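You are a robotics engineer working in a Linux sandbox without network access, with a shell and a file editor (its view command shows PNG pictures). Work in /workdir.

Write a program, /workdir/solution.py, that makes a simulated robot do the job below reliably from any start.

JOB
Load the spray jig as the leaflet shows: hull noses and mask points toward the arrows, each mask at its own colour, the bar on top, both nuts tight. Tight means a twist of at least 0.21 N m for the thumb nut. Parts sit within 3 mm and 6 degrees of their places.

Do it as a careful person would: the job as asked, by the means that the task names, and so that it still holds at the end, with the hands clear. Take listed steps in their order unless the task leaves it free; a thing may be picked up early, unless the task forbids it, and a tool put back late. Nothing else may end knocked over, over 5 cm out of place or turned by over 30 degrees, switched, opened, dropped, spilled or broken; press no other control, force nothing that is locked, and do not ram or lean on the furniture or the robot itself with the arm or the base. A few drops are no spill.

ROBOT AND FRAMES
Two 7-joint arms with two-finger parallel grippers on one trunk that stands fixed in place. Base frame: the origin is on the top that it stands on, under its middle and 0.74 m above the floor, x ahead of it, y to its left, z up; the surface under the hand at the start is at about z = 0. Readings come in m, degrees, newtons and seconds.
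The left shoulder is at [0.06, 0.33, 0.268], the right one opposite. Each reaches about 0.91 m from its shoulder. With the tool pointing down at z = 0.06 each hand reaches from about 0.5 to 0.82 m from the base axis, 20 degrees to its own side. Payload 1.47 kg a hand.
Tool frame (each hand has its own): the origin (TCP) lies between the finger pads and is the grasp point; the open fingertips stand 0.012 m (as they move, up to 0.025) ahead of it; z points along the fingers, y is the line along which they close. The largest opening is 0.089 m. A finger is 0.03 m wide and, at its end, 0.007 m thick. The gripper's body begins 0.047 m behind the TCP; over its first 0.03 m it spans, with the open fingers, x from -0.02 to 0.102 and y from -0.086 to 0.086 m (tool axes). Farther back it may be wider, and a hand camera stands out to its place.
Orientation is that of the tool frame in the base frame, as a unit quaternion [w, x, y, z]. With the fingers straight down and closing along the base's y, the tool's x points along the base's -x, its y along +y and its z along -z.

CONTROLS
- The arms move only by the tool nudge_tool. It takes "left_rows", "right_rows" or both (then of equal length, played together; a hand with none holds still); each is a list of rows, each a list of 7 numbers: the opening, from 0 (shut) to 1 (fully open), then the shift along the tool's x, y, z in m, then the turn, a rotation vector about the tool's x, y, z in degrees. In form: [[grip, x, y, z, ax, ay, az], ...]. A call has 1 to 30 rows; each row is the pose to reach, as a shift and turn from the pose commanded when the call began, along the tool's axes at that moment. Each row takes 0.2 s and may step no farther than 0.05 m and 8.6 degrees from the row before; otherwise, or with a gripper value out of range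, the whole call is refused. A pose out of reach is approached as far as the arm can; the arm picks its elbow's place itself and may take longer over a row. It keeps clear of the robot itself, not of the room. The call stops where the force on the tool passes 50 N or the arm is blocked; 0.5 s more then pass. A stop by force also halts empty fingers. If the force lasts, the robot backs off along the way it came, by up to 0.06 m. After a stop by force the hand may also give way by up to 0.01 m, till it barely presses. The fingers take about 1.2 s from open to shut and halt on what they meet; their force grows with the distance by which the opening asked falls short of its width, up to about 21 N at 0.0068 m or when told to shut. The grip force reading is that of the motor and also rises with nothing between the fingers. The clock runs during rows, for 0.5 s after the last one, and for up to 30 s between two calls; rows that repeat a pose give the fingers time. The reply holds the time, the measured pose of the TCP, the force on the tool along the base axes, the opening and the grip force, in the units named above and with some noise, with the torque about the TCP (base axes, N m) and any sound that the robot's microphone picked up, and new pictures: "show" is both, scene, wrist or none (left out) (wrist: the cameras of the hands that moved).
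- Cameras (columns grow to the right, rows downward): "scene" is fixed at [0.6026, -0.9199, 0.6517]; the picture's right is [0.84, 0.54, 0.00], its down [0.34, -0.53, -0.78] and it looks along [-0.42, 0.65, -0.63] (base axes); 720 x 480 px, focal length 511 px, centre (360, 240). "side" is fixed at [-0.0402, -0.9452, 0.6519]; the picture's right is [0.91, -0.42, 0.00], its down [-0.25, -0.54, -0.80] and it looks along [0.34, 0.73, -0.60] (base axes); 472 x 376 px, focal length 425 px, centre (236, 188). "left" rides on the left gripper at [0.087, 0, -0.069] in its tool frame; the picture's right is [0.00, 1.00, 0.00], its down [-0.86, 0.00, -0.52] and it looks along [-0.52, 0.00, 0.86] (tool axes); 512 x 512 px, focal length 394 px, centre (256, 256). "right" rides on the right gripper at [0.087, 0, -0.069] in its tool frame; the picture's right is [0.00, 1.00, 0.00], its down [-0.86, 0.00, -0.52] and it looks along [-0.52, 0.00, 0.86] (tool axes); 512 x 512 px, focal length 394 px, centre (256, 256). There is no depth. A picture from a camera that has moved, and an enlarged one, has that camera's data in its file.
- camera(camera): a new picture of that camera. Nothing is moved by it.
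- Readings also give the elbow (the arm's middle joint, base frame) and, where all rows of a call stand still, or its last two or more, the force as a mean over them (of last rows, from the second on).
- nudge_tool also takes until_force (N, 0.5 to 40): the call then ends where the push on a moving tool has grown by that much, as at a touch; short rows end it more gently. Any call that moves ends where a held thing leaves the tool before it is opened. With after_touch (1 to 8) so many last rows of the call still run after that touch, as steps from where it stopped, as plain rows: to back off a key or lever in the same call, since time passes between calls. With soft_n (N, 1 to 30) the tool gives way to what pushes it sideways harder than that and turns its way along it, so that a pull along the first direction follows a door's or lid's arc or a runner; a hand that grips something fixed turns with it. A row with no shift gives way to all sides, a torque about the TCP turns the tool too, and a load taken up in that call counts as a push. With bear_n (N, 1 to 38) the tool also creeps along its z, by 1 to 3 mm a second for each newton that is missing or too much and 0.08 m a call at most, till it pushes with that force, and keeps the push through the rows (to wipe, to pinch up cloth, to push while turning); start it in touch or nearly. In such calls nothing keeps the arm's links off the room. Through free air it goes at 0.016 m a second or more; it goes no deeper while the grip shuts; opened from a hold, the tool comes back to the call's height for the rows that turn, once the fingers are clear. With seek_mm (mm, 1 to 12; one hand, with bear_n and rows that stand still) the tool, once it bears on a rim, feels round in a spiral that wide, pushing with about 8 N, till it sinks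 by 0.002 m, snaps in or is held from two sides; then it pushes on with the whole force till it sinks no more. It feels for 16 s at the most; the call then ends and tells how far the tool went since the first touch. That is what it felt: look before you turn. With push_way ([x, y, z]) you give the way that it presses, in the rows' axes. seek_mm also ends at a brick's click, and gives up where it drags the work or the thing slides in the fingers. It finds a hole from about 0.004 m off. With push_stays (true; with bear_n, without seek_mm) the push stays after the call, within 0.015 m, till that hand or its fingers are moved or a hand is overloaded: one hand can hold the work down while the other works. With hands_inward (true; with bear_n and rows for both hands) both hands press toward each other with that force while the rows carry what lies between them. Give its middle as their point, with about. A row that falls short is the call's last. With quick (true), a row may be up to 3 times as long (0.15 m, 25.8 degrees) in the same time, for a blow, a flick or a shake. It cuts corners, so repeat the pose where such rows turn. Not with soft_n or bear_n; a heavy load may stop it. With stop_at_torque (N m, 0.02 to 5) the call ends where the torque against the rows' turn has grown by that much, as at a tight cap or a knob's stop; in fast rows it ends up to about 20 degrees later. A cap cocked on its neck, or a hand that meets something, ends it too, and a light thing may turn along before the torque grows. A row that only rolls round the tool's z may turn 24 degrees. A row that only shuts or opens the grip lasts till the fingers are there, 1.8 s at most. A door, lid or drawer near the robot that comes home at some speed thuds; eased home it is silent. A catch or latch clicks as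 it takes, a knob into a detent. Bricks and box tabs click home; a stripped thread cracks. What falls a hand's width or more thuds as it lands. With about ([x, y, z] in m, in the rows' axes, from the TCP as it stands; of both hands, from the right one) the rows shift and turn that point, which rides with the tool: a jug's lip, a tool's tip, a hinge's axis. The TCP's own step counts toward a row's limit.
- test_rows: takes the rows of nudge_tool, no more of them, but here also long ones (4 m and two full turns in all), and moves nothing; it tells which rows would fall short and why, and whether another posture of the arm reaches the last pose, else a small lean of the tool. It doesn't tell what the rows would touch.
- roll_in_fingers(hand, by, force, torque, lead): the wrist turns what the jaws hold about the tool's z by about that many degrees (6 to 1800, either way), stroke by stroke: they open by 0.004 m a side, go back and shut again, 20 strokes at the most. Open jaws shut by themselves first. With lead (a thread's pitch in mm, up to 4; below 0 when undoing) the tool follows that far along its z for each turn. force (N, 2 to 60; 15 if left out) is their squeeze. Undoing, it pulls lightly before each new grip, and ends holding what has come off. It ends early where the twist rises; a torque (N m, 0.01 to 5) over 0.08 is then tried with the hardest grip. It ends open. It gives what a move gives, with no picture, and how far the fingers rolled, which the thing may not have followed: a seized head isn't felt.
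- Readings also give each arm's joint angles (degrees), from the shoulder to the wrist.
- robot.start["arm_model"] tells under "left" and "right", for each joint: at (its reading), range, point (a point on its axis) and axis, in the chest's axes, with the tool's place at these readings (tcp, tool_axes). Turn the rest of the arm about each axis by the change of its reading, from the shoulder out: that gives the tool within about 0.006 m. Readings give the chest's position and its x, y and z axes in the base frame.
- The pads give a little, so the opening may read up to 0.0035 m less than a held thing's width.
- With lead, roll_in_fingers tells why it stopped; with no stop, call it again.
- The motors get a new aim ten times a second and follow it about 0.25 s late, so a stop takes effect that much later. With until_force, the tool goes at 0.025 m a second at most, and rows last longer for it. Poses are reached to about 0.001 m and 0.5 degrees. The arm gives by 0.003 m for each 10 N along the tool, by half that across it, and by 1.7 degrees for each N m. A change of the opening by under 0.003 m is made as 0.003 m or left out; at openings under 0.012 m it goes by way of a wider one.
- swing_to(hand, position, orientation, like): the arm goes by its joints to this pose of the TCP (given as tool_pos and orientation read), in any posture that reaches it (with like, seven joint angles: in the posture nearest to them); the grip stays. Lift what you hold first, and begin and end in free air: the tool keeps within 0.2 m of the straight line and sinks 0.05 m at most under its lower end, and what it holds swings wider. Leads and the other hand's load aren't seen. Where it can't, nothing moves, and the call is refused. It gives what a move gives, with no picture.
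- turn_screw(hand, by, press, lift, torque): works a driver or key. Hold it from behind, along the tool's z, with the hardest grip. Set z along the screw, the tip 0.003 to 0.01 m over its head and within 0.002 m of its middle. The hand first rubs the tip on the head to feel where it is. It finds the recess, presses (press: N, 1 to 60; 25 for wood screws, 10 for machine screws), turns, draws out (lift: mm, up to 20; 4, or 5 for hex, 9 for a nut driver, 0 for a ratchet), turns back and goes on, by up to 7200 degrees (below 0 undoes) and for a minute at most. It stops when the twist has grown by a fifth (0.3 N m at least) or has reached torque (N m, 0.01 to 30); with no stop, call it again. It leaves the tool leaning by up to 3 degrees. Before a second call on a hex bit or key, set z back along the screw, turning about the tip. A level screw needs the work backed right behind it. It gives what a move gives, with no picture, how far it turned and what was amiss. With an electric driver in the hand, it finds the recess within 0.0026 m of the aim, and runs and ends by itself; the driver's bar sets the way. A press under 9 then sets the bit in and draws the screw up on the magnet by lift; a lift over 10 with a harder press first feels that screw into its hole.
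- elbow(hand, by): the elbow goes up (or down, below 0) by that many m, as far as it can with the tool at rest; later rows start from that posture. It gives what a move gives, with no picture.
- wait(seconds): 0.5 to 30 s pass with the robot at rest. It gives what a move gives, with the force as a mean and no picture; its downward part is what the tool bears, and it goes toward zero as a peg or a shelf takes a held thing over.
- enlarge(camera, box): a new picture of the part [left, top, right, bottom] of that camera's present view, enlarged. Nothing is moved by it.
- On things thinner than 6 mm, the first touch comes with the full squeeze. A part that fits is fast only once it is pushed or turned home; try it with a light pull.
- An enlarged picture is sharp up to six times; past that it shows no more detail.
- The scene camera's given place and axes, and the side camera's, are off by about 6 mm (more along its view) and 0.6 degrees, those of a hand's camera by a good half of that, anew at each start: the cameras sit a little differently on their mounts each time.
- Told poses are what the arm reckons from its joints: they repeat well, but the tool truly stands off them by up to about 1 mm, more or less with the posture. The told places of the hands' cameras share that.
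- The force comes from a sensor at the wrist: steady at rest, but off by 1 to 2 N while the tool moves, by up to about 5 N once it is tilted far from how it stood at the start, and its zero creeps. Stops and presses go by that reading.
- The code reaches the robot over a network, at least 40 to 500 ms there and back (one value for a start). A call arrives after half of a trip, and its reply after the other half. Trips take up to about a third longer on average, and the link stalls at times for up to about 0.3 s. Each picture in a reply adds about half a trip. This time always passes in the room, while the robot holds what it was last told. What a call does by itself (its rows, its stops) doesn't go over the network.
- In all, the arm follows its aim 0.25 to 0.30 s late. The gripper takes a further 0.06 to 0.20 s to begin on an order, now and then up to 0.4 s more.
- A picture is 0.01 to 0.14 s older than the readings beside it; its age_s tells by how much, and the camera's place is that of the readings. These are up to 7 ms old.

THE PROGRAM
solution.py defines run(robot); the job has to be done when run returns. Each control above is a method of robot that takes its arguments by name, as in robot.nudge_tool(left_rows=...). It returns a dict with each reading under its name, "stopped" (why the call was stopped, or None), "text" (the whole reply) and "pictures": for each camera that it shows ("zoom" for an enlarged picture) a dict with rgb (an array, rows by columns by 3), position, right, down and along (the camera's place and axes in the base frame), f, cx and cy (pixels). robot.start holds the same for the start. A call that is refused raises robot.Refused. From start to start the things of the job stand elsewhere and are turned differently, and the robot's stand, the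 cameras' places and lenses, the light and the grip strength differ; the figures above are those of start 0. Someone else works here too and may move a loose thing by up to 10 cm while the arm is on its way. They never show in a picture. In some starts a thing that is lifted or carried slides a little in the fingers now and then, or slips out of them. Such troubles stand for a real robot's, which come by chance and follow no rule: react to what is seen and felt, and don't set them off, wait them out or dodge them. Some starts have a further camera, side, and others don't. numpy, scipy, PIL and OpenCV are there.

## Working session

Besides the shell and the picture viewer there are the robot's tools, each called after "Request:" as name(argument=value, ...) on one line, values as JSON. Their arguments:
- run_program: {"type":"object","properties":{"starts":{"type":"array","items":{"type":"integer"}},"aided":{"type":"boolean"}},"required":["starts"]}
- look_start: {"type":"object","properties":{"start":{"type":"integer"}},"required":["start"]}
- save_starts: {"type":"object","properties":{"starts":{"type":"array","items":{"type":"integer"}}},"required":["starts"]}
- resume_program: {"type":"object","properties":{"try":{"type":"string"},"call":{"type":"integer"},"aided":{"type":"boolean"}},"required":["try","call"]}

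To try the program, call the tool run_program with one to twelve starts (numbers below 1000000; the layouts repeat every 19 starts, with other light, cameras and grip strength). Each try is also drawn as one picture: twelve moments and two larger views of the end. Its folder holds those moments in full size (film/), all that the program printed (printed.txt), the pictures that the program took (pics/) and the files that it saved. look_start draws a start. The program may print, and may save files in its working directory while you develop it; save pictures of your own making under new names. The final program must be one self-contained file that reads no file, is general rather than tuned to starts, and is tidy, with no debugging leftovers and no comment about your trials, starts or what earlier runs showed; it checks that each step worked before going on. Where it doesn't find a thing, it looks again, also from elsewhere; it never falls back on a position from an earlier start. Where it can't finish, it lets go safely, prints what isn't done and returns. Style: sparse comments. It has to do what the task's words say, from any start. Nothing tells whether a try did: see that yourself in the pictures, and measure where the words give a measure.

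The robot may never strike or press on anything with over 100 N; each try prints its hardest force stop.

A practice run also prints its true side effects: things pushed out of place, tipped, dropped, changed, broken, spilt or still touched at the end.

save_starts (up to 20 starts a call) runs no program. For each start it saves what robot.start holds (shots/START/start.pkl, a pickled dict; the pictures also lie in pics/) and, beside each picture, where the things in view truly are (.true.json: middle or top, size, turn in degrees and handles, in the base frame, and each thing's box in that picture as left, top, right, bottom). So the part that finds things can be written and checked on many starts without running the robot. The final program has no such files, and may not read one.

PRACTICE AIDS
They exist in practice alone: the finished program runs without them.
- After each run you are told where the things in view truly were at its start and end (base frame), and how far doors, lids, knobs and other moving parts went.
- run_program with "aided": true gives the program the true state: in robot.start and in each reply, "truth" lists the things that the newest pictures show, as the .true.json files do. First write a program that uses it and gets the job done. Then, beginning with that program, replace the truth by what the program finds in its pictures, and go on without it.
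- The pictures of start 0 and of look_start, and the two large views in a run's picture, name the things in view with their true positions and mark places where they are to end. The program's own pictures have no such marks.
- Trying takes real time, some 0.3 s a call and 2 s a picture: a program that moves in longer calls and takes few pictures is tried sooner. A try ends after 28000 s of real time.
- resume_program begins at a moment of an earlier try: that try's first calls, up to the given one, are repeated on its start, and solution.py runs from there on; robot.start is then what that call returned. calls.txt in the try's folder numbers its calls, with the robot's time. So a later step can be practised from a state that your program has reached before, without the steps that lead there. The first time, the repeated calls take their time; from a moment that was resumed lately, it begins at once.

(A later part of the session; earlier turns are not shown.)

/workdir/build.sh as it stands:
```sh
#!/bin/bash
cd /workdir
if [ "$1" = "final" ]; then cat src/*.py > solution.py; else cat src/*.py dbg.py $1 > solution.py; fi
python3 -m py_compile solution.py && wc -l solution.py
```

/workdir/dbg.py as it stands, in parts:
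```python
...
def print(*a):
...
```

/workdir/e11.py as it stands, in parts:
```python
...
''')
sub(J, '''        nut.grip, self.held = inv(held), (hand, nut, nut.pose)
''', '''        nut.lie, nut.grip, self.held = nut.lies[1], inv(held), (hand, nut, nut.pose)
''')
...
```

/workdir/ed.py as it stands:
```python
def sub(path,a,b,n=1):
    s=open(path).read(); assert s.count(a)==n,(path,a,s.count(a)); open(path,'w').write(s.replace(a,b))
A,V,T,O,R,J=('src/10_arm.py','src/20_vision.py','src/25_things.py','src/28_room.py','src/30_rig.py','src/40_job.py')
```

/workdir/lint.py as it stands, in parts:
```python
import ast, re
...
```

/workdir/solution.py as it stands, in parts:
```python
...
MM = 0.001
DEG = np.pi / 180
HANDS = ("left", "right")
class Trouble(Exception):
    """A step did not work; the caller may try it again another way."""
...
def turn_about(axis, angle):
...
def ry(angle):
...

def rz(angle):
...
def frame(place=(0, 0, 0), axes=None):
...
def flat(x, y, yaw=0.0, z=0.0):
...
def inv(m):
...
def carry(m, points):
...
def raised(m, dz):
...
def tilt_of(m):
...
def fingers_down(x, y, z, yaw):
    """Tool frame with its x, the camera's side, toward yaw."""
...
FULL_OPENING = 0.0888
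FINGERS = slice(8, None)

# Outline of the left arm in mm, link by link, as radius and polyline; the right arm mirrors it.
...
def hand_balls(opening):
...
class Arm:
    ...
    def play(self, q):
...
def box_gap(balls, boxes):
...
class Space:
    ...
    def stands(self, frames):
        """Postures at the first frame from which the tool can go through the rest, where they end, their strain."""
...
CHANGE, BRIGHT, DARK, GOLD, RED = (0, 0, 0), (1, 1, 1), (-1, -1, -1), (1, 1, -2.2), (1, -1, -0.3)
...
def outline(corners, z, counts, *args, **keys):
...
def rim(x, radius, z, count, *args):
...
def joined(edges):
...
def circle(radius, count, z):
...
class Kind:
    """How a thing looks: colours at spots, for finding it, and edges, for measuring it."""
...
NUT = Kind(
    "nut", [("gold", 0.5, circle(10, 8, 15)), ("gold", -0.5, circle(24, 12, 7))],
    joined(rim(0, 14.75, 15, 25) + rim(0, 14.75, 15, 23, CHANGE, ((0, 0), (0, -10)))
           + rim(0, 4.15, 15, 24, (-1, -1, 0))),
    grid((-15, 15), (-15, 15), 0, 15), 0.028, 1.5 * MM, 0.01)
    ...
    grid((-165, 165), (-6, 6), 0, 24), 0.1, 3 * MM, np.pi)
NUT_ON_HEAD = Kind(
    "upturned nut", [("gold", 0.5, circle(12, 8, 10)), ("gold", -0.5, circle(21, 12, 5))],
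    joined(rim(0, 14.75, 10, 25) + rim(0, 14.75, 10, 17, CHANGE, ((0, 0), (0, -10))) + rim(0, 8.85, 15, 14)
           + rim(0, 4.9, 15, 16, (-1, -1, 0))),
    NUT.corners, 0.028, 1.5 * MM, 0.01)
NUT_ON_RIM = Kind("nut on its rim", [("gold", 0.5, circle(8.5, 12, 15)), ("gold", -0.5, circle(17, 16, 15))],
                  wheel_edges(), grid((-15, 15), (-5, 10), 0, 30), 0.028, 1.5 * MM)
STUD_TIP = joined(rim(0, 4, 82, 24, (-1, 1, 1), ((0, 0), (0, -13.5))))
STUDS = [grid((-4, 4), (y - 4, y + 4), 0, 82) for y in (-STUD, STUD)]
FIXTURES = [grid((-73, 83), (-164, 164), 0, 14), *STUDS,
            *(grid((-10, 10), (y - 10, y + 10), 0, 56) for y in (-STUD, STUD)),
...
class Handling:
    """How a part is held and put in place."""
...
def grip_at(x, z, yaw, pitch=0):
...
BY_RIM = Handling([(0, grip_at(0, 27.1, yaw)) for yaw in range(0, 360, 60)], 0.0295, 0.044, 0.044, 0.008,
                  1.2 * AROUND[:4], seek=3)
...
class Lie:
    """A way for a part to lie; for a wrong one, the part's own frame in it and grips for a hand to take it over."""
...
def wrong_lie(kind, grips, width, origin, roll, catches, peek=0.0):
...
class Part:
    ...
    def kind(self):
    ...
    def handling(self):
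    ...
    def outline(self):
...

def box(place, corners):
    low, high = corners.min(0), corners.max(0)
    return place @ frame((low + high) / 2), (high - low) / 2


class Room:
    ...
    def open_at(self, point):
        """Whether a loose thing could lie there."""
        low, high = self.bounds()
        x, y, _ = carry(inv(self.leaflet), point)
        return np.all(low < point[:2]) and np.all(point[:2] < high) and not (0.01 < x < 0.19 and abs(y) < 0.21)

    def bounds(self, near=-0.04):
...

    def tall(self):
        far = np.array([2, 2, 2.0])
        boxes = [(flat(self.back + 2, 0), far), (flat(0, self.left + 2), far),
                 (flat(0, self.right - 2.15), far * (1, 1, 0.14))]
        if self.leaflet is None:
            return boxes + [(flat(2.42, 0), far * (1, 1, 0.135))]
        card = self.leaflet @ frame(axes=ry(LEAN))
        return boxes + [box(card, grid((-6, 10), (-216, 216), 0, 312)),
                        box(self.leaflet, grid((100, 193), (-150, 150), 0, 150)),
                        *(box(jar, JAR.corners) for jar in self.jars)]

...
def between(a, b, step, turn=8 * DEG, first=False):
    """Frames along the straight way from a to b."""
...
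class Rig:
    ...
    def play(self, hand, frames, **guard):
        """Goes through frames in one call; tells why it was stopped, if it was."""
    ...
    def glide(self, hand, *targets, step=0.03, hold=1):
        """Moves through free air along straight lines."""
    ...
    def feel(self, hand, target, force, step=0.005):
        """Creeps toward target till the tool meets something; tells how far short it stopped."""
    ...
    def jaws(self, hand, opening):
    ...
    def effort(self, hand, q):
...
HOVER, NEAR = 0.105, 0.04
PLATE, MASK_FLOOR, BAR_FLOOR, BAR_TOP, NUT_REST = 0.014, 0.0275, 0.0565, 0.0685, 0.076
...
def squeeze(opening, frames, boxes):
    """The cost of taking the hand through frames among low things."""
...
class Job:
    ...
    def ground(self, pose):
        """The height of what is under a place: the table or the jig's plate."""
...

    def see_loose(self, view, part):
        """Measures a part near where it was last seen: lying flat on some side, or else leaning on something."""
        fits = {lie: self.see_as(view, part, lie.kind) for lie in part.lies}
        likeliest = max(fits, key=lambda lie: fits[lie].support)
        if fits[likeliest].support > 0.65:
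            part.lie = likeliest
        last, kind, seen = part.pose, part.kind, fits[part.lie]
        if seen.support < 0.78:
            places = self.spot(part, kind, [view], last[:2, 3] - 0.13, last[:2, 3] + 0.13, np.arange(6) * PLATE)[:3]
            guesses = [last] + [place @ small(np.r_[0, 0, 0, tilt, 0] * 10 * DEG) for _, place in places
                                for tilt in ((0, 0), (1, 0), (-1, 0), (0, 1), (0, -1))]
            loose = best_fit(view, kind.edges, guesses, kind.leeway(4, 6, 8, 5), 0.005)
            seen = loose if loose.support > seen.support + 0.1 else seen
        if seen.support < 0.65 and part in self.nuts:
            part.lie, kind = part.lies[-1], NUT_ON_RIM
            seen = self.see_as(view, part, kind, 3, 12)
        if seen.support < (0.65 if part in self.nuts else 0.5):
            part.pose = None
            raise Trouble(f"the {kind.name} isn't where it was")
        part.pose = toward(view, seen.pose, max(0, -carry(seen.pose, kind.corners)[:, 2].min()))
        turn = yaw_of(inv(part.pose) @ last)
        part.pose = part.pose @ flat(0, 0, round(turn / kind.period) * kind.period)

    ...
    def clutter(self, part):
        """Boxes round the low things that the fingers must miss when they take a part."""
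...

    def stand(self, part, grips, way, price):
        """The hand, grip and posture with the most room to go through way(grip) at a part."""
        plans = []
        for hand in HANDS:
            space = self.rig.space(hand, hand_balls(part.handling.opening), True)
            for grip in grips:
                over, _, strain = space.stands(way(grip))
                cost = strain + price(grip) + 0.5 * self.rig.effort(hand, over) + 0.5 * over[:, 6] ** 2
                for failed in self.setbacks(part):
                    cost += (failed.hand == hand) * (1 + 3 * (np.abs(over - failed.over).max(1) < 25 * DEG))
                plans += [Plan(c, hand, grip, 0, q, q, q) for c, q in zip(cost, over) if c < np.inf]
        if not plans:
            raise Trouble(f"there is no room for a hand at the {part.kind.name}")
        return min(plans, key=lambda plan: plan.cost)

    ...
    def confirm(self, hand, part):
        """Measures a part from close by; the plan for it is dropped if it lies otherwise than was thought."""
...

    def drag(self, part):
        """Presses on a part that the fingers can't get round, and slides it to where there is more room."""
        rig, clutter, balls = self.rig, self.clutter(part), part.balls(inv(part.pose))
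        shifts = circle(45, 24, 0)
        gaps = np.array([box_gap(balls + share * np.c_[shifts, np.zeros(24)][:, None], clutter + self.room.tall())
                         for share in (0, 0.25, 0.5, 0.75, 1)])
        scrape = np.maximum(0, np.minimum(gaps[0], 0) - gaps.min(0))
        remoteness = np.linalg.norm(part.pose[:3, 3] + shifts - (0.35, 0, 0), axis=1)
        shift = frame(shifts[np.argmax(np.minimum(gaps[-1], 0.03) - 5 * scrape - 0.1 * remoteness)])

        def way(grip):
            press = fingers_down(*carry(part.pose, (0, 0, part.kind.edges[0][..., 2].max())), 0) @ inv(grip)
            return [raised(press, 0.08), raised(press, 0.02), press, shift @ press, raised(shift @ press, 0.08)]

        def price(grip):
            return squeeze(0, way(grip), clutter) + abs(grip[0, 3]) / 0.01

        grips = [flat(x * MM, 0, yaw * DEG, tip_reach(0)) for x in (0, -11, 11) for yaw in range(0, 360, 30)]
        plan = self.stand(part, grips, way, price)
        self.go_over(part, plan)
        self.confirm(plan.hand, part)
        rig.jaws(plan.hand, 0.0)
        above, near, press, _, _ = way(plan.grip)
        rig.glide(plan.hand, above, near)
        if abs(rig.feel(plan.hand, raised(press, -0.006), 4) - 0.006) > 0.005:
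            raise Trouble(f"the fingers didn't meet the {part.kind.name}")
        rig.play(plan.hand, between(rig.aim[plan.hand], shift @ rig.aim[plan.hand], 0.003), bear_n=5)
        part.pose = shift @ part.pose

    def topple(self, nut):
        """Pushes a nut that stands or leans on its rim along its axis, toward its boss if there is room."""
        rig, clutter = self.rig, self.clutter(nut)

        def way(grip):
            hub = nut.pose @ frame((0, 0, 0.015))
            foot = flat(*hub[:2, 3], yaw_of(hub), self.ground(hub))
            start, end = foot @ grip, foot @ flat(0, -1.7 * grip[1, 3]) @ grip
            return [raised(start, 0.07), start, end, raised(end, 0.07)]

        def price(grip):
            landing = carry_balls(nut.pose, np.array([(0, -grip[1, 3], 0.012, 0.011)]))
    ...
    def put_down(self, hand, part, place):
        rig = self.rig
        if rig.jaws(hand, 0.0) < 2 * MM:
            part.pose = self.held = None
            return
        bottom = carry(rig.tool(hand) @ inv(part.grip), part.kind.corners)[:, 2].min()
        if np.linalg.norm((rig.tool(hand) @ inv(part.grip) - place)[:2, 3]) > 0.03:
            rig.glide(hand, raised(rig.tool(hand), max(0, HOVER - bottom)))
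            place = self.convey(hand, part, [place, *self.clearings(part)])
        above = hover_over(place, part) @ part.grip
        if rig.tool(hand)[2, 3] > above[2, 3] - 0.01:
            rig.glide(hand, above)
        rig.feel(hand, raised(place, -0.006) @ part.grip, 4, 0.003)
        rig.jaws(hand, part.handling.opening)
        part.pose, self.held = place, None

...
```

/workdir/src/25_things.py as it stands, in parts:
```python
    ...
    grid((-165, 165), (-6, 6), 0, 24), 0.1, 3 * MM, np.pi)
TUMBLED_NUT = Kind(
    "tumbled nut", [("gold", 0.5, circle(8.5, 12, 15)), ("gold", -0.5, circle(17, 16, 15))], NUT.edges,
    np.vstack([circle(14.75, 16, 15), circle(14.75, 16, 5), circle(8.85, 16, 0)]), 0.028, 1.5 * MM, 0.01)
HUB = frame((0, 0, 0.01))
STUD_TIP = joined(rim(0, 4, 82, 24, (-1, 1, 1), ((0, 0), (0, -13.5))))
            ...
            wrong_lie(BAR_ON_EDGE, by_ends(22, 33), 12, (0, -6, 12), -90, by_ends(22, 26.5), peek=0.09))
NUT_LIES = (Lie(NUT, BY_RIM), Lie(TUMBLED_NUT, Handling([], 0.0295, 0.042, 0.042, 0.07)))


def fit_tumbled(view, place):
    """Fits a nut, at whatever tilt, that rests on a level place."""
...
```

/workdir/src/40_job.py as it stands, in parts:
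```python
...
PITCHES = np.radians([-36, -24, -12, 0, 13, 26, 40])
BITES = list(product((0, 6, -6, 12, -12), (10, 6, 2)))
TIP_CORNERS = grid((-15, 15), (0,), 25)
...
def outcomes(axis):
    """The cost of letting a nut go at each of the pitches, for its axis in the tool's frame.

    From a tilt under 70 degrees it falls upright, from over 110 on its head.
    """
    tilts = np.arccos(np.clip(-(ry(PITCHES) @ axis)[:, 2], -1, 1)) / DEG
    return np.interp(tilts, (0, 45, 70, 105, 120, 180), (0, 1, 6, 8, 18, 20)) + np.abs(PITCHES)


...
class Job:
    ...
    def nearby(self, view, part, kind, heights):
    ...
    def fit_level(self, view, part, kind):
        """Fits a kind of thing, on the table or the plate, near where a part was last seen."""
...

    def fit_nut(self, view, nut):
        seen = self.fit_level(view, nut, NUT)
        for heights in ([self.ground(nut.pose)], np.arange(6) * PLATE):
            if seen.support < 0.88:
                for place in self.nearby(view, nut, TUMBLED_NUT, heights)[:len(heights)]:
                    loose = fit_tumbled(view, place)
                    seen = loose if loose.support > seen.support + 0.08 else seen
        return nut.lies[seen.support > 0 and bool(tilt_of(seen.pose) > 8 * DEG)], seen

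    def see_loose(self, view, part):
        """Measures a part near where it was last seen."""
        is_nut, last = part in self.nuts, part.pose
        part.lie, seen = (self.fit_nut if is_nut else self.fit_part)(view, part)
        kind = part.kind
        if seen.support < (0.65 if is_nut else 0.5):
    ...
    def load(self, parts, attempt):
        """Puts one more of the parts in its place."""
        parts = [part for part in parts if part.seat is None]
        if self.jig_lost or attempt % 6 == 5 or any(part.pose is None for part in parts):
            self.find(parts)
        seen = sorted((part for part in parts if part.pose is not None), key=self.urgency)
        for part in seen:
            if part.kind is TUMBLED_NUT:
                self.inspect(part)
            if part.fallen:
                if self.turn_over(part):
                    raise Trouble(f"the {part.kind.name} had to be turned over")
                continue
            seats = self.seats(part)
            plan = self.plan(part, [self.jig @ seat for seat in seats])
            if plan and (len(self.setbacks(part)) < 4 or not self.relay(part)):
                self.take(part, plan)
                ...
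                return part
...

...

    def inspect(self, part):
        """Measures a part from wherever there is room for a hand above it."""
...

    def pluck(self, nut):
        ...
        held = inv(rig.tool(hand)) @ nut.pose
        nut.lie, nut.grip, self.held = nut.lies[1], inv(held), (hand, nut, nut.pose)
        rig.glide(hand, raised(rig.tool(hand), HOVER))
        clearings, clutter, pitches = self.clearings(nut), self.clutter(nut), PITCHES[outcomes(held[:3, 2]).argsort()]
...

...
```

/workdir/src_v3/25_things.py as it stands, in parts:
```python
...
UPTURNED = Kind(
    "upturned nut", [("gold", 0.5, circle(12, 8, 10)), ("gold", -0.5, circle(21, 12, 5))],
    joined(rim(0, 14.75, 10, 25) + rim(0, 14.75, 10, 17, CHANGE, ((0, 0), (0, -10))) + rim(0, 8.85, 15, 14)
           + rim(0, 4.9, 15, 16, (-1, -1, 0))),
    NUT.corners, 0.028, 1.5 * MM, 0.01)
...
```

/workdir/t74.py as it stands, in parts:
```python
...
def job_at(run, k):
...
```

View /workdir/v/t74.png

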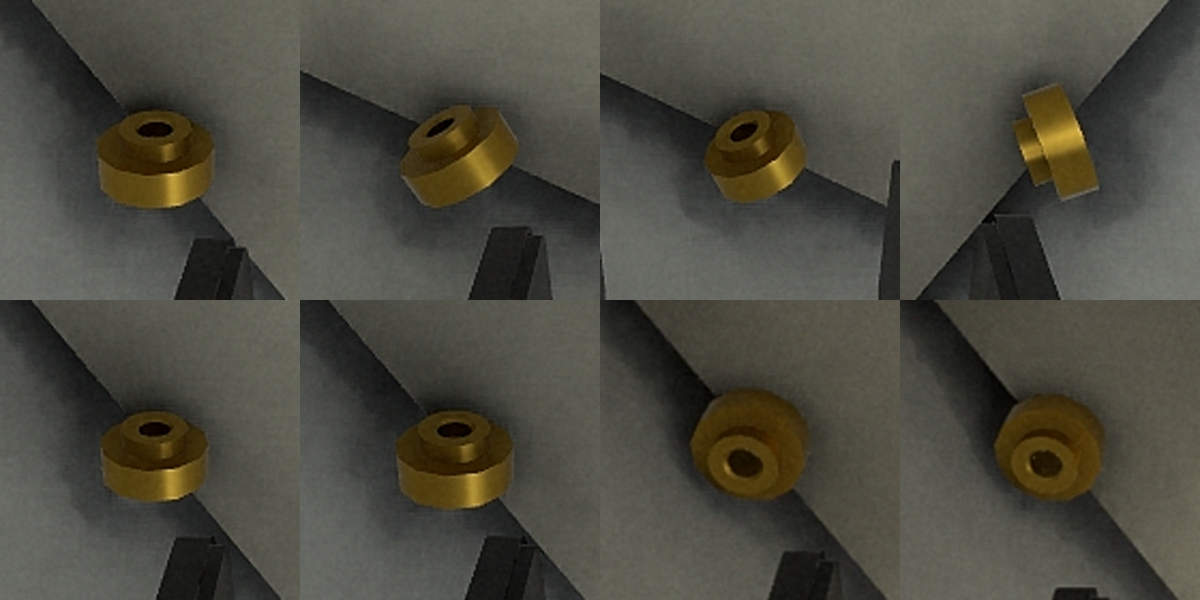

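```bash
cd /workdir && export OMP_NUM_THREADS=1 OPENBLAS_NUM_THREADS=1 && cat > e12.py <<'EOF'
from ed import *
sub(T, '''TUMBLED_NUT = Kind(
    "tumbled nut", [("gold", 0.5, circle(8.5, 12, 15)), ("gold", -0.5, circle(17, 16, 15))], NUT.edges,
    np.vstack([circle(14.75, 16, 15), circle(14.75, 16, 5), circle(8.85, 16, 0)]), 0.028, 1.5 * MM, 0.01)
''', '''NUT_ON_HEAD = Kind(
    "upturned nut", [("gold", 0.5, circle(12, 8, 10)), ("gold", -0.5, circle(21, 12, 5))],
    joined(rim(0, 14.75, 10, 25) + rim(0, 14.75, 10, 17, CHANGE, ((0, 0), (0, -10))) + rim(0, 8.85, 15, 14)
           + rim(0, 4.9, 15, 16, (-1, -1, 0))),
    NUT.corners, 0.028, 1.5 * MM, 0.01)
TUMBLED_NUT = Kind(
    "tumbled nut",
    [("gold", 0.5, circle(8.5, 12, 15)), ("gold", -0.15, circle(17, 16, 15)), ("gold", -0.35, circle(22, 16, 15))],
    NUT.edges, np.vstack([circle(14.75, 16, 15), circle(14.75, 16, 5), circle(8.85, 16, 0)]), 0.028, 1.5 * MM, 0.01)
''')
sub(T, '''NUT_LIES = (Lie(NUT, BY_RIM), Lie(TUMBLED_NUT, Handling([], 0.0295, 0.042, 0.042, 0.07)))
''', '''NUT_LIES = UPRIGHT, UPTURNED, TUMBLED = (
    Lie(NUT, BY_RIM),
    wrong_lie(NUT_ON_HEAD, [grip_at(0, 35.7, yaw) for yaw in range(0, 360, 60)], 18, (0, 0, 15), 180,
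              [grip_at(0, 31.5, yaw) for yaw in range(0, 360, 30)]),
    Lie(TUMBLED_NUT, Handling([], 0.0295, 0.042, 0.042, 0.07)))
''')
sub(O, '''        return np.all(low < point[:2]) and np.all(point[:2] < high) and not (0.01 < x < 0.19 and abs(y) < 0.21)
''', '''        on_table = np.all(low < point[:2]) and np.all(point[:2] < high + WALL_GAP)
        return on_table and not (0.01 < x < 0.19 and abs(y) < 0.21)
''')
sub(O, '''    def tall(self):
        far = np.array([2, 2, 2.0])
        boxes = [(flat(self.back + 2, 0), far), (flat(0, self.left + 2), far),
''', '''    def tall(self, gap=0.0):
        """Boxes round the tall things; the walls are taken to stand gap behind the table's edges."""
        far = np.array([2, 2, 2.0])
        boxes = [(flat(self.back + gap + 2, 0), far), (flat(0, self.left + gap + 2), far),
''')
sub(O, '''def box(place, corners):''', '''WALL_GAP = 0.008


def box(place, corners):''')
s = open(J).read()
a, b = s.index('    def fit_nut(self'), s.index('    def see_loose(')
s = s[:a] + '''    def fit_nut(self, view, nut):
        """How a nut lies, and its fit: on either face, or else at any tilt."""
        lie, seen = max(((lie, self.fit_level(view, nut, lie.kind)) for lie in (UPRIGHT, UPTURNED)),
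                        key=lambda one: one[1].support)
        for heights in ([self.ground(nut.pose)], np.arange(6) * PLATE):
            for place in self.nearby(view, nut, TUMBLED_NUT, heights)[:len(heights)] if seen.support < 0.8 else ():
                loose = fit_tumbled(view, place)
                if loose.support > seen.support + 0.08:
                    lie, seen = UPRIGHT if tilt_of(loose.pose) < 8 * DEG else TUMBLED, loose
                    if tilt_of(seen.pose) > 172 * DEG:
                        lie, seen.pose = UPTURNED, seen.pose @ inv(UPTURNED.upright)
        return lie, seen

''' + s[b:]
a, b = s.index('    def drag(self'), s.index('    def inspect(')
s = s[:a] + '''    def drag(self, part):
        """Presses on a part that the fingers can't get round, and slides it to where there is more room."""
        rig, boxes, balls = self.rig, self.clutter(part) + self.room.tall(WALL_GAP), part.balls(inv(part.pose))
        shifts = circle(45, 24, 0)
        gaps = np.array([box_gap(balls + share * np.c_[shifts, np.zeros(24)][:, None], boxes)
                         for share in (0, 0.25, 0.5, 0.75, 1)])
        scrape = np.maximum(0, np.minimum(gaps[0], 0) - gaps.min(0))
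        remoteness = np.linalg.norm(part.pose[:3, 3] + shifts - (0.35, 0, 0), axis=1)
        shift = frame(shifts[np.argmax(np.minimum(gaps[-1], 0.03) - 5 * scrape - 0.1 * remoteness)])

        def way(grip):
            top = carry(part.pose, (0, 0, part.kind.edges[0][..., 2].max()))
            if part.kind is TUMBLED_NUT:
                top = np.r_[(part.pose @ HUB)[:2, 3], part.outline()[:, 2].max()]
            press = fingers_down(*top, 0) @ inv(grip)
            near = raised(press, 0.02)
            return [near @ frame((0, 0, -0.06 / grip[2, 2])), near, press, shift @ press, raised(shift @ press, 0.08)]

        def price(grip):
            return squeeze(0, way(grip), boxes) + abs(grip[0, 3]) / 0.01 + 8 * tilt_of(grip)

        grips = [frame(np.array([x, -np.sign(lean) * 7, 25]) * MM, turn_about(0, lean * DEG) @ rz(yaw * DEG))
                 for x in (0, -11, 11) for lean in (0, -35, 35) for yaw in range(0, 360, 30)]
        plan = self.stand(part, grips, way, price, PALM)
        self.go_over(part, plan)
        self.confirm(plan.hand, part)
        rig.jaws(plan.hand, 0.0)
        above, near, press, _, _ = way(plan.grip)
        rig.glide(plan.hand, above, near)
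        if abs(rig.feel(plan.hand, raised(press, -0.006), 4) - 0.006) > 0.005:
            raise Trouble(f"the fingers didn't meet the {part.kind.name}")
        rig.play(plan.hand, between(rig.aim[plan.hand], shift @ rig.aim[plan.hand], 0.003), bear_n=5,
                 push_way=plan.grip[:3, 2].tolist())
        part.pose = shift @ part.pose

    def pinches(self, nut, pose):
        """Costs and tool frames for pinching a nut across its head or by its faces."""
        hub, axis = (pose @ HUB)[:3, 3], pose[:3, 2]
        boxes, floor = self.clutter(nut) + self.room.tall(WALL_GAP), nut.outline()[:, 2].min()
        for yaw, pitch in product(np.arctan2(axis[1], axis[0]) + np.arange(0, 360, 15) * DEG, PITCHES):
            aim = fingers_down(*hub, yaw) @ frame(axes=ry(pitch))
            own = axis @ aim[:3, :3]
            skew = min(abs(own[1]), 0.5 * np.hypot(own[0], own[2])) / 0.1
            bites = [(abs(x) / 6 + (10 - depth) / 4, aim @ frame(np.array([x, 0, depth - 25]) * MM))
                     for x, depth in BITES if skew < 2]
            bites = [(cost + squeeze(TUMBLED.handling.opening, [tool], boxes), tool) for cost, tool in bites
                     if carry(tool, TIP_CORNERS)[:, 2].min() > floor + MM]
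            cost, tool = min(bites, key=lambda bite: bite[0], default=(np.inf, None))
            if cost < np.inf:
                yield cost + skew + abs(pitch) + outcomes(own).min(), tool

''' + s[b:]
open(J, 'w').write(s)
sub(J, '''        rig = self.rig
        if not nut.fallen:
            self.inspect(nut)
        plan = self.stand(nut, list(self.pinches(nut)), lambda pinch: [raised(pinch[1], z) for z in (HOVER, 0.05, 0)],
                          lambda pinch: pinch[0])
        if plan is None:
            return False
        hand, (_, tool), opening = plan.hand, plan.grip, nut.handling.opening
        self.go_over(nut, plan)
''', '''        rig, opening = self.rig, TUMBLED.handling.opening
        if nut.lie is not TUMBLED:
            self.inspect(nut)
        pose = nut.pose @ UPTURNED.upright if nut.lie is UPTURNED else nut.pose
        plan = self.stand(nut, list(self.pinches(nut, pose)),
                          lambda pinch: [raised(pinch[1], z) for z in (HOVER, 0.05, 0)], lambda pinch: pinch[0], PALM)
        if plan is None:
            return False
        nut.lie, nut.pose, hand, (_, tool) = TUMBLED, pose, plan.hand, plan.grip
        self.go_over(nut, plan)
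''')
sub(J, '''        nut.lie, nut.grip, self.held = nut.lies[1], inv(held), (hand, nut, nut.pose)
''', '''        nut.grip, self.held = inv(held), (hand, nut, nut.pose)
''')
sub(J, '''            if part.kind is TUMBLED_NUT:
                self.inspect(part)
''', '''            if part.lie is TUMBLED:
                self.inspect(part)
''')
sub(J, '''            if part.kind is TUMBLED_NUT:
                top =''', '''            if part.lie is TUMBLED:
                top =''')
sub(J, '''    def stand(self, part, grips, way, price):
        """The hand, grip and posture with the most room to go through way(grip) at a part."""
        plans = []
        for hand in HANDS:
            space = self.rig.space(hand, hand_balls(part.handling.opening), True)
            for grip in grips:
                over, _, strain = space.stands(way(grip))
                cost = strain + price(grip) + 0.5 * self.rig.effort(hand, over) + 0.5 * over[:, 6] ** 2
''', '''    def stand(self, part, grips, way, price, checked=slice(None)):
        """The plan with the most room to go through way(grip) at a part; price sees to the rest of the hand."""
        plans, priced = [], [(grip, price(grip)) for grip in grips]
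        for hand in HANDS:
            space = self.rig.space(hand, hand_balls(part.handling.opening)[checked], True)
            for grip, cost in (pair for pair in priced if pair[1] < np.inf):
                over, _, strain = space.stands(way(grip))
                cost += strain + 0.5 * self.rig.effort(hand, over) + 0.5 * over[:, 6] ** 2
''')
sub(J, '''    From a tilt under 70 degrees it falls upright, from over 110 on its head.
''', '''    From a tilt under 70 degrees it falls upright, from over 110 on its head; in between it stays on its rim.
''')
sub(J, "(0, 45, 70, 105, 120, 180), (0, 1, 6, 8, 18, 20))", "(0, 45, 70, 90, 110, 180), (0, 1, 6, 6, 10, 6))")
sub(A, "FINGERS = slice(8, None)\n", "PALM, FINGERS = slice(8), slice(8, None)\n")
EOF
python3 e12.py && ./build.sh final && python3 lint.py; cp final_v3.py solution.py; cat > t75.py <<'EOF'
exec(open('t74.py').read().split("if __name__")[0])
class Stop(Exception): pass
def go_over(self, part, plan):
    if plan is None: print('      no plan'); raise Stop
    t = self.rig.arms[plan.hand].tool(plan.over)
    print('      plan', plan.hand, '%.1f' % plan.cost, t[:3, 3] / MM, 'z', t[:3, 2], 'x', t[:3, 0], plan.over / DEG); raise Stop
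Job.go_over = go_over; Job.inspect = lambda s, p: None
for run, ks, at in (('072_start203', (82, 87, 88, 94, 99), (.386, .678, .015)), ('072_start201', (82, 83), (.612, .784, .008))):
    for k in ks:
        job, v = job_at(run, k); nut = next(n for n in job.nuts if n.seat is None); nut.pose = flat(*at[:2]); t = time.time()
        try: job.see_loose(v, nut)
        except Trouble as e: print(run, k, e); continue
        print(run, k, nut.kind.name, nut.pose[:3, 3] / MM, 'tilt %.0f' % (tilt_of(nut.pose) / DEG), '%.1fs' % (time.time() - t))
        if k in (82, 83):
            for f in (job.pluck, job.drag):
                t = time.time()
                try: print('     ', f.__name__, f(nut))
                except Stop: print('     ', f.__name__, '%.1fs' % (time.time() - t))
EOF
python3 t75.py
```

```text
2049 solution.py
long []
unused []
[]
072_start203 82 tumbled nut [391.3 672.8  14.9] tilt 91 1.8s
      plan left 21.9 [375.8 659.7 135.9] z [ 0.1  0.4 -0.9] x [-0.3 -0.9 -0.4] [-42.5  13.7   7.7 116.5 151.8 -32.6  55. ]
      pluck 0.9s
      plan left 11.9 [383.2 628.1 134.1] z [-0.   0.6 -0.8] x [ 1.  0. -0.] [ 62.8  69.4 -91.1 144.6  68.   39.7 -75. ]
      drag 0.6s
072_start203 87 tumbled nut [391.5 672.7  14.7] tilt 90 9.2s
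072_start203 88 tumbled nut [391.8 672.6  14.9] tilt 91 3.1s
072_start203 94 tumbled nut [391.4 672.6  14.9] tilt 91 3.0s
072_start203 99 tumbled nut [391.1 672.7  14.9] tilt 91 3.0s
072_start201 82 upturned nut [612.1 784.1   0. ] tilt 0 0.4s
      pluck False
      plan left 13.2 [596.3 734.7 119.5] z [ 0.3  0.5 -0.8] x [ 0.9 -0.5  0. ] [-14.5  32.7 -23.8 107.6 -17.6  11.2 -45. ]
      drag 0.5s
072_start201 83 upturned nut [611.8 784.3   0. ] tilt 0 0.4s
      pluck False
      plan left 13.5 [596.1 734.9 119.5] z [ 0.3  0.5 -0.8] x [ 0.9 -0.5  0. ] [-14.6  32.7 -23.8 107.6 -17.6  11.1 -45. ]
      drag 0.5s
```

```bash
cd /workdir; ls; cmp solution.py final_v3.py && echo "solution == final_v3"; wc -l src/* final_v3.py; cat build.sh
```

```text
__pycache__
base.py
build.sh
caps.py
dbg.py
dev.py
devfit.py
e1.py
e10.py
e11.py
e12.py
e2.py
e3.py
e4.py
e5.py
e6.py
e7.py
e8.py
e9.py
ed.py
explore_base.py
final_v1.py
final_v2.py
final_v3.py
geo.py
kin.py
lay.py
lg.sh
lib.py
lint.py
main.py
main_mech.py
mont.py
moved.py
o0.txt
o1.txt
pics
runs
shots
solution.py
src
src_v1
src_v2
src_v3
src_v4
src_v5
src_v6
src_v7
start0
summ.py
sup.py
t1.py
t10.py
t11.py
t12.py
t13.py
t14.py
t15.py
t16.py
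t17.py
t18.py
t19.py
t2.py
t20.py
t21.py
t22.py
t23.py
t24.py
t25.py
t26.py
t27.py
t28.py
t29.py
t3.py
t30.py
t31.py
t32.py
t33.py
t34.py
t35.py
t36.py
t37.py
t38.py
t39.py
t4.py
t40.py
t41.py
t42.py
t43.py
t44.py
t45.py
t46.py
t47.py
t48.py
t49.py
t5.py
t50.py
t51.py
t52.py
t53.py
t54.py
t55.py
t56.py
t6.py
t60.py
t61.py
t62.py
t63.py
t64.py
t65.py
t66.py
t67.py
t68.py
t7.py
t70.py
t71.py
t72.py
t73.py
t74.py
t75.py
t8.py
t9.py
t_kin.py
tight.py
v
vw.py
x1.py
x2.py
x_flip.py
x_foot.py
x_lean.py
x_probe.py
x_resume.py
x_toss.py
x_touch.py
x_undo.py
solution == final_v3
   104 src/00_head.py
   279 src/10_arm.py
   271 src/20_vision.py
   345 src/25_things.py
    56 src/28_room.py
   180 src/30_rig.py
   814 src/40_job.py
  1943 final_v3.py
  3992 total
#!/bin/bash
cd /workdir
if [ "$1" = "final" ]; then cat src/*.py > solution.py; else cat src/*.py dbg.py $1 > solution.py; fi
python3 -m py_compile solution.py && wc -l solution.py
```

```bash
cd /workdir; cat src/00_head.py src/10_arm.py
```

```text
"""Loads the spray jig: three hulls, three masks, the clamp bar and two thumb nuts."""
from copy import copy
from dataclasses import dataclass
from itertools import chain, product

import cv2
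import numpy as np
from scipy.optimize import least_squares
from scipy.spatial.transform import Rotation

MM = 0.001
DEG = np.pi / 180
HANDS = ("left", "right")


class Trouble(Exception):
    """A step did not work; the caller may try it again another way."""


class Halt(Trouble):
    """The robot stopped a move by itself."""


# ---------------------------------------------------------------- frames

def turn_about(axis, angle):
    c, s = np.cos(angle), np.sin(angle)
    i, j = (axis + 1) % 3, (axis + 2) % 3
    m = np.zeros(np.shape(angle) + (3, 3))
    m[..., axis, axis] = 1
    m[..., i, i], m[..., i, j], m[..., j, i], m[..., j, j] = c, -s, s, c
    return m


def ry(angle):
    return turn_about(1, angle)


def rz(angle):
    return turn_about(2, angle)


def frame(place=(0, 0, 0), axes=None):
    m = np.eye(4)
    m[:3, 3] = place
    if axes is not None:
        m[:3, :3] = axes
    return m


def flat(x, y, yaw=0.0, z=0.0):
    return frame((x, y, z), rz(yaw))


def small(six):
    return frame(six[:3], Rotation.from_rotvec(six[3:]).as_matrix())


def six_of(m):
    return np.r_[m[:3, 3], Rotation.from_matrix(m[:3, :3]).as_rotvec()]


def inv(m):
    return frame(-m[:3, :3].T @ m[:3, 3], m[:3, :3].T)


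def carry(m, points):
    return np.asarray(points) @ m[:3, :3].T + m[:3, 3]


def carry_balls(m, balls):
    return np.c_[carry(m, balls[:, :3]), balls[:, 3]]


def raised(m, dz):
    return frame((0, 0, dz)) @ m


def yaw_of(m):
    return np.arctan2(m[1, 0], m[0, 0])


def tilt_of(m):
    return np.arccos(np.clip(m[2, 2], -1, 1))


def unit(v):
    return v / np.maximum(np.linalg.norm(v, axis=-1, keepdims=True), 1e-12)


def apart(a, b):
    """Distance and angle between two frames."""
    d = six_of(inv(a) @ b)
    return np.linalg.norm(d[:3]), np.linalg.norm(d[3:])


def fingers_down(x, y, z, yaw):
    """Tool frame with its x, the camera's side, toward yaw."""
    return frame((x, y, z), rz(yaw) @ np.diag([1.0, -1.0, -1.0]))


def other_hand(hand):
    return HANDS[hand == "left"]

# ---------------------------------------------------------------- the arms' shape and reach

FULL_OPENING = 0.0888
PALM, FINGERS = slice(8), slice(8, None)

# Outline of the left arm in mm, link by link, as radius and polyline; the right arm mirrors it.
LINKS = (
    (50, ((0, 0, 0), (0, -95, 0), (0, -85, 100), (0, 0, 172))),
    (49, ((0, 0, 172), (0, -20, 232), (52, -20, 293))),
    (48, ((0, -20, 0), (0, 85, 0), (-70, 85, 40), (-77, 80, 115), (-77, 0, 130), (-77, 0, 170))),
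    (39, ((0, 0, -170), (0, 65, -70), (0, 70, 0))),
    (43, ((0, 60, 0), (0, -15, 0), (-76, 0, 0), (-76, 0, 105))),
)


def beads(radius, line, spacing):
    line = np.array(line, float)
    out = [line[:1]]
    for a, b in zip(line, line[1:]):
        out.append(np.linspace(a, b, int(np.ceil(np.linalg.norm(b - a) / spacing)) + 1)[1:])
    out = np.vstack(out)
    return np.c_[out, np.full(len(out), radius)] * MM


def tip_reach(opening):
    """How far the fingertips stand ahead of the TCP."""
    return np.sqrt(0.055 ** 2 - max(0.0, opening / 2 - 0.009) ** 2) - 0.030


def hand_balls(opening):
    w, tip = opening / 2 / MM, tip_reach(opening) / MM
    parts = [beads(27, ((0, -26, -72), (0, 26, -72)), 30), beads(31, ((0, -20, -110), (0, 20, -110)), 40),
             beads(20, ((-32, 0, -88),), 1), beads(19, ((85, 0, -72),), 1), beads(10, ((58, 0, -90),), 1)]
    for s in (-1, 1):
        parts.append(beads(8, ((0, s * (w + 14), tip - 44), (0, s * (47 + 0.73 * w), 1.95 * tip - 92)), 10))
        parts += [beads(7, ((x, s * (w + 3), tip - 7), (x, s * (w + 6), tip - 37)), 15) for x in (-9, 9)]
    return np.vstack(parts)


class Arm:
    """Kinematics of one arm, for many postures at a time."""

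    def __init__(self, start, hand):
        model = start["arm_model"][hand]
        chest = frame(start["chest position"])
        moved, points, axes = np.eye(4), [], []
        for at, point, axis in zip(model["at"], np.array(model["point"]), np.array(model["axis"])):
            points.append(carry(chest @ moved, point))
            axes.append(moved[:3, :3] @ axis)
            back = Rotation.from_rotvec(-unit(axis) * at * DEG).as_matrix()
            moved = moved @ frame(point - back @ point, back)
        tcp = carry(chest @ moved, model["tcp"])
        self.sign = np.sign(np.sum(axes, axis=1))
        self.rest = np.round(moved[:3, :3] @ np.array(model["tool_axes"]).T)
        self.sense = self.sign[6] * self.rest[2, 2]
        self.shoulder = points[1]
        self.upper, self.fore, self.hand = (
            v * (1, 0, 1) for v in (points[3] - points[1], points[5] - points[3], tcp - points[5]))
        self.low, self.high = np.array(model["range"]).T * DEG
        side = np.sign(self.shoulder[1])
        self.links = [beads(r, line, 45) * (1, side, 1, 1) for r, line in LINKS]
        self.column = beads(50, ((0, 0, 25), (0, 0, 230)), 35) + np.r_[self.shoulder[:2], 0, 0]

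    def chain(self, q):
        """Origins and axes of the five links and of the tool."""
        t = np.atleast_2d(q) * self.sign
        m2 = rz(t[:, 0]) @ ry(t[:, 1])
        m3 = m2 @ rz(t[:, 2])
        m4 = m3 @ ry(t[:, 3])
        m5 = m4 @ rz(t[:, 4])
        m6 = m5 @ ry(t[:, 5])
        shoulder = np.broadcast_to(self.shoulder, (len(t), 3))
        elbow = shoulder + m3 @ self.upper
        wrist = elbow + m4 @ self.fore
        return ((shoulder, shoulder, elbow, wrist, wrist, wrist + m6 @ self.hand),
                (m2, m3, m4, m5, m6, m6 @ rz(t[:, 6]) @ self.rest))

    def tool(self, q):
        places, axes = self.chain(q)
        return frame(places[-1][0], axes[-1][0])

    def balls(self, q, hand):
        """Balls that cover each link and the hand."""
        return [np.concatenate([p[:, None] + b[:, :3] @ m.transpose(0, 2, 1),
                                np.broadcast_to(b[:, 3:], (len(p), len(b), 1))], axis=2)
                for p, m, b in zip(*self.chain(q), self.links + [hand])]

    def jacobian(self, q):
        (s, _, e, w, _, p), (m2, m3, m4, m5, m6, tool) = self.chain(q)
        up = np.broadcast_to((0.0, 0.0, 1.0), s.shape)
        axes = np.stack([up, m2[..., 1], m3[..., 2], m4[..., 1], m5[..., 2], m6[..., 1], m6[..., 2]], 1)
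        axes = axes * self.sign[:, None]
        levers = p[:, None] - np.stack([s, s, s, e, w, w, p], 1)
        return np.concatenate([np.cross(axes, levers), 0.3 * axes], 2).transpose(0, 2, 1), p, tool

    def follow(self, q, target, steps=8):
        """Postures reached by the least joint motion to a tool frame, and whether they got there."""
        q = np.array(np.atleast_2d(q))
        for left in [*range(steps, 0, -1), 1, 1]:
            j, p, tool = self.jacobian(q)
            spin = Rotation.from_matrix(target[:3, :3] @ tool.transpose(0, 2, 1)).as_rotvec()
            miss = np.c_[target[:3, 3] - p, 0.3 * spin]
            pull = np.linalg.solve(j @ j.transpose(0, 2, 1) + 1e-5 * np.eye(6), miss[..., None] / left)
            q += np.clip((j.transpose(0, 2, 1) @ pull)[..., 0], -0.4, 0.4)
        return q, np.linalg.norm(miss, axis=1) < MM

    def upright(self, q, height):
        """The nearest postures that hold the fingers straight down, at height or above it."""
        q = np.array(np.atleast_2d(q))
        for _ in range(6):
            j, p, tool = self.jacobian(q)
            j, miss = j[:, 2:5], np.c_[np.maximum(0, height - p[:, 2]), -0.3 * tool[:, 1, 2], 0.3 * tool[:, 0, 2]]
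            pull = np.linalg.solve(j @ j.transpose(0, 2, 1) + 1e-4 * np.eye(3), miss[..., None])
            q += np.clip((j.transpose(0, 2, 1) @ pull)[..., 0], -0.4, 0.4)
        return q

    def ease(self, q):
        """How far postures are from losing a direction of motion."""
        return np.linalg.svd(self.jacobian(q)[0], compute_uv=False)[:, -1]

    def play(self, q):
        return np.minimum(q - self.low, self.high - q).min(-1)

    def postures(self, target, step=5 * DEG):
        """All postures that reach a tool frame, sampled over the last joint."""
        t7 = np.arange(self.low[6], self.high[6], step)
        m6 = target[:3, :3] @ self.rest.T @ rz(-t7)
        span = target[:3, 3] - m6 @ self.hand - self.shoulder
        u, v = np.linalg.norm(self.upper), np.linalg.norm(self.fore)
        cos = ((span ** 2).sum(1) - u * u - v * v) / (2 * u * v)
        t7, m6, span, cos = (a[np.abs(cos) < 1] for a in (t7, m6, span, cos))
        t4 = np.arccos(cos) + np.arctan2(*self.upper[::2]) - np.arctan2(*self.fore[::2])
        inner, span = unit(self.upper + ry(t4) @ self.fore), unit(span)
        y = np.broadcast_to((0.0, 1.0, 0.0), inner.shape)
        own = np.stack([inner, y, np.cross(inner, y)], 1)
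        e1 = unit(np.cross((1e-4, 0, 1), span))
        e2 = np.cross(span, e1)
        fore = (own @ ry(t4))[..., 2]
        k0, k1, k2 = ((m6[..., 1] * e).sum(1) for e in (span, e1, e2))
        cos = -fore[:, 0] * k0 / (fore[:, 2] * np.hypot(k1, k2) + 1e-12)
        found = []
        for way in (-1, 1):
            swivel = (np.arctan2(-k1, k2) + way * np.arccos(np.clip(cos, -1, 1)))[:, None]
            across = np.cos(swivel) * e1 + np.sin(swivel) * e2
            m3 = np.stack([span, across, np.cross(span, across)], 2) @ own
            m = (m3 @ ry(t4)).transpose(0, 2, 1) @ m6
            t5, t6 = np.arctan2(-m[:, 0, 1], m[:, 1, 1]), np.arctan2(-m[:, 2, 0], m[:, 2, 2])
            for s in (-1, 1):
                t = np.c_[np.arctan2(s * m3[:, 1, 2], s * m3[:, 0, 2]), s * np.arccos(np.clip(m3[:, 2, 2], -1, 1)),
                          np.arctan2(s * m3[:, 2, 1], -s * m3[:, 2, 0]), t4, t5, t6, t7]
                found.append(t[np.abs(cos) < 1] * self.sign)
        q = np.vstack(found)
        return q[self.play(q) > 0]


# ---------------------------------------------------------------- free space and paths

TRUNK = np.vstack([beads(45, ((-50, 0, 100), (-90, 0, 850)), 60), beads(55, ((0, 0, 15),), 1),
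                   beads(30, ((-110, 0, 80), (45, 0, 80)), 30)])


def ball_gap(a, b):
    p, q = a[..., :3], np.swapaxes(b[..., :3], -1, -2)
    square = (p * p).sum(-1)[..., None] + (q * q).sum(-2)[..., None, :] - 2 * p @ q
    return (np.sqrt(np.maximum(square, 0)) - a[..., :, None, 3] - b[..., None, :, 3]).min((-1, -2))


def box_gap(balls, boxes):
    gap = np.full(len(balls), np.inf)
    for place, half in boxes:
        out = np.abs(carry(inv(place), balls[..., :3])) - half
        d = np.linalg.norm(np.maximum(out, 0), axis=-1) + np.minimum(out.max(-1), 0)
        gap = np.minimum(gap, (d - balls[..., 3]).min(1))
    return gap


def crowding(gap, least=0.0):
    """The cost of passing something closely."""
    return np.where(gap > least, 200 * np.maximum(0, 0.012 - gap), np.inf)


class Space:
    """What one arm must keep clear of: tall boxes in the room, the rest of the robot, and itself."""

    def __init__(self, arm, boxes, others, columns, hand):
        self.arm, self.boxes, self.others, self.columns, self.hand = arm, boxes, others, columns, hand

    def gaps(self, q, floor=-1.0):
        """Spare clearance of the hand in the room, of the arm, and beyond what the robot keeps from itself."""
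        q = np.atleast_2d(q)
        if len(q) > 128 or not len(q):
            return np.hstack([np.zeros((3, 0))] + [self.gaps(q[i:i + 128], floor) for i in range(0, len(q), 128)])
        root, upper, elbow, fore, wrist, hand = self.arm.balls(q, self.hand)
        links = np.concatenate([root, upper, elbow, fore, wrist], 1)
        outer = np.concatenate([fore, wrist, hand], 1)
        arm = [box_gap(links, self.boxes) - 0.012, 0.5 * (self.arm.play(q) - 3 * DEG),
               (links[..., 2] - links[..., 3]).min(1) - 0.1, (hand[..., 2] - hand[..., 3]).min(1) - floor,
               ball_gap(elbow, self.arm.column), ball_gap(outer, root),
               ball_gap(hand, np.concatenate([upper, elbow], 1)), ball_gap(hand[:, 5:], fore) + 0.005]
        body = [ball_gap(links, self.others) - 0.012, ball_gap(hand, self.others) - 0.012,
                ball_gap(outer, self.columns) - 0.028]
        return np.array([box_gap(hand, self.boxes), np.min(arm, axis=0), np.min(body, axis=0)])

    def slack(self, q, floor):
        return (self.gaps(q, floor) - ((0.006,), (0,), (0,))).min(0)

    def strain(self, q):
        """How undesirable postures are; infinite where they collide."""
        hand, arm, body = self.gaps(q)
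        cost = crowding(hand) + 120 * np.maximum(0, 0.035 - arm) + 1.5 * crowding(body + 0.012) + crowding(body, -1)
        cost += 40 * np.maximum(0, 0.09 - self.arm.ease(q)) + 3 * np.maximum(0, 25 * DEG - self.arm.play(q))
        return np.where(arm > 0, cost + 0.25 * (q[:, [0, 2, 4]] ** 2).sum(1), np.inf)

    def trace(self, q, frames):
        """Where postures end up after the tool has gone through frames, and their worst strain on the way."""
        q, worst = np.array(np.atleast_2d(q)), np.zeros(len(np.atleast_2d(q)))
        for target in frames:
            alive = np.flatnonzero(worst < np.inf)
            if not len(alive):
                break
            q[alive], there = self.arm.follow(q[alive], target, 1)
            worst[alive] = np.where(there, np.maximum(worst[alive], self.strain(q[alive])), np.inf)
        return q, worst

    def stands(self, frames):
        """Postures at the first frame from which the tool can go through the rest, where they end, their strain."""
        q = self.arm.postures(frames[0], 10 * DEG)
        ends, worst = self.trace(q, frames)
        return q[worst < np.inf], ends[worst < np.inf], worst[worst < np.inf]

    def route(self, start, goal, floor, rng, lean=np.pi, tries=300, direct=True):
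        """A chain of postures from start to goal whose straight joint moves are free, or None."""
        need = min(0.006, self.slack([start, goal], floor).min() - 0.002)
        ends = [self.arm.tool(q) for q in (start, goal)]
        top = max(end[2, 3] for end in ends)
        lean = min(np.pi, max(lean, *(np.pi - tilt_of(end) + 2 * DEG for end in ends)))

        def free(a, b):
            q = np.linspace(a, b, int(np.abs(b - a).max() / (2.5 * DEG)) + 2)
            return ((self.arm.chain(q)[1][-1][:, 2, 2] <= -np.cos(lean)).all()
                    and all((self.slack(part, floor) > need).all() for part in (q[::5], q)))

        def shortened(path):
            i = 0
            while direct and i < len(path) - 2:
                j = next(j for j in range(len(path) - 1, i, -1) if j == i + 1 or free(path[i], path[j]))
                path, i = path[:i + 1] + path[j:], i + 1
            return path

        if direct and free(start, goal):
            return [start, goal]
        for lift in (0.01, 0.08, 0.2) if direct else ():
            inner = self.arm.upright(np.linspace(start, goal, 9)[1:-1], top + lift)
            path = [start, *inner, goal]
            if self.slack(inner, floor).min() > need and all(free(a, b) for a, b in zip(path, path[1:])):
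                return shortened(path)
        trees = [[(start, None)], [(goal, None)]]
        for n in range(tries):
            aim = start + rng.uniform() * (goal - start) + rng.normal(size=7) * rng.uniform(0.1, 0.9)
            aim = np.clip(aim, self.arm.low, self.arm.high)
            grown = []
            for tree in trees[::1 - 2 * (n % 2)]:
                near = min(tree, key=lambda node: np.linalg.norm(node[0] - aim))
                if not grown:
                    aim = near[0] + (aim - near[0]) * min(1, 0.7 / (np.linalg.norm(aim - near[0]) + 1e-9))
                    aim = self.arm.upright(aim, top)[0] if lean < np.pi else aim
                if not free(near[0], aim):
                    break
                tree.append((aim, near))
                grown.append(tree)
            if len(grown) == 2:
                halves = [[], []]
                for half, tree in zip(halves, trees):
                    node = tree[-1]
                    while node:
                        half.append(node[0])
                        node = node[1]
                return shortened(halves[0][::-1] + halves[1][1:])
        return None
```

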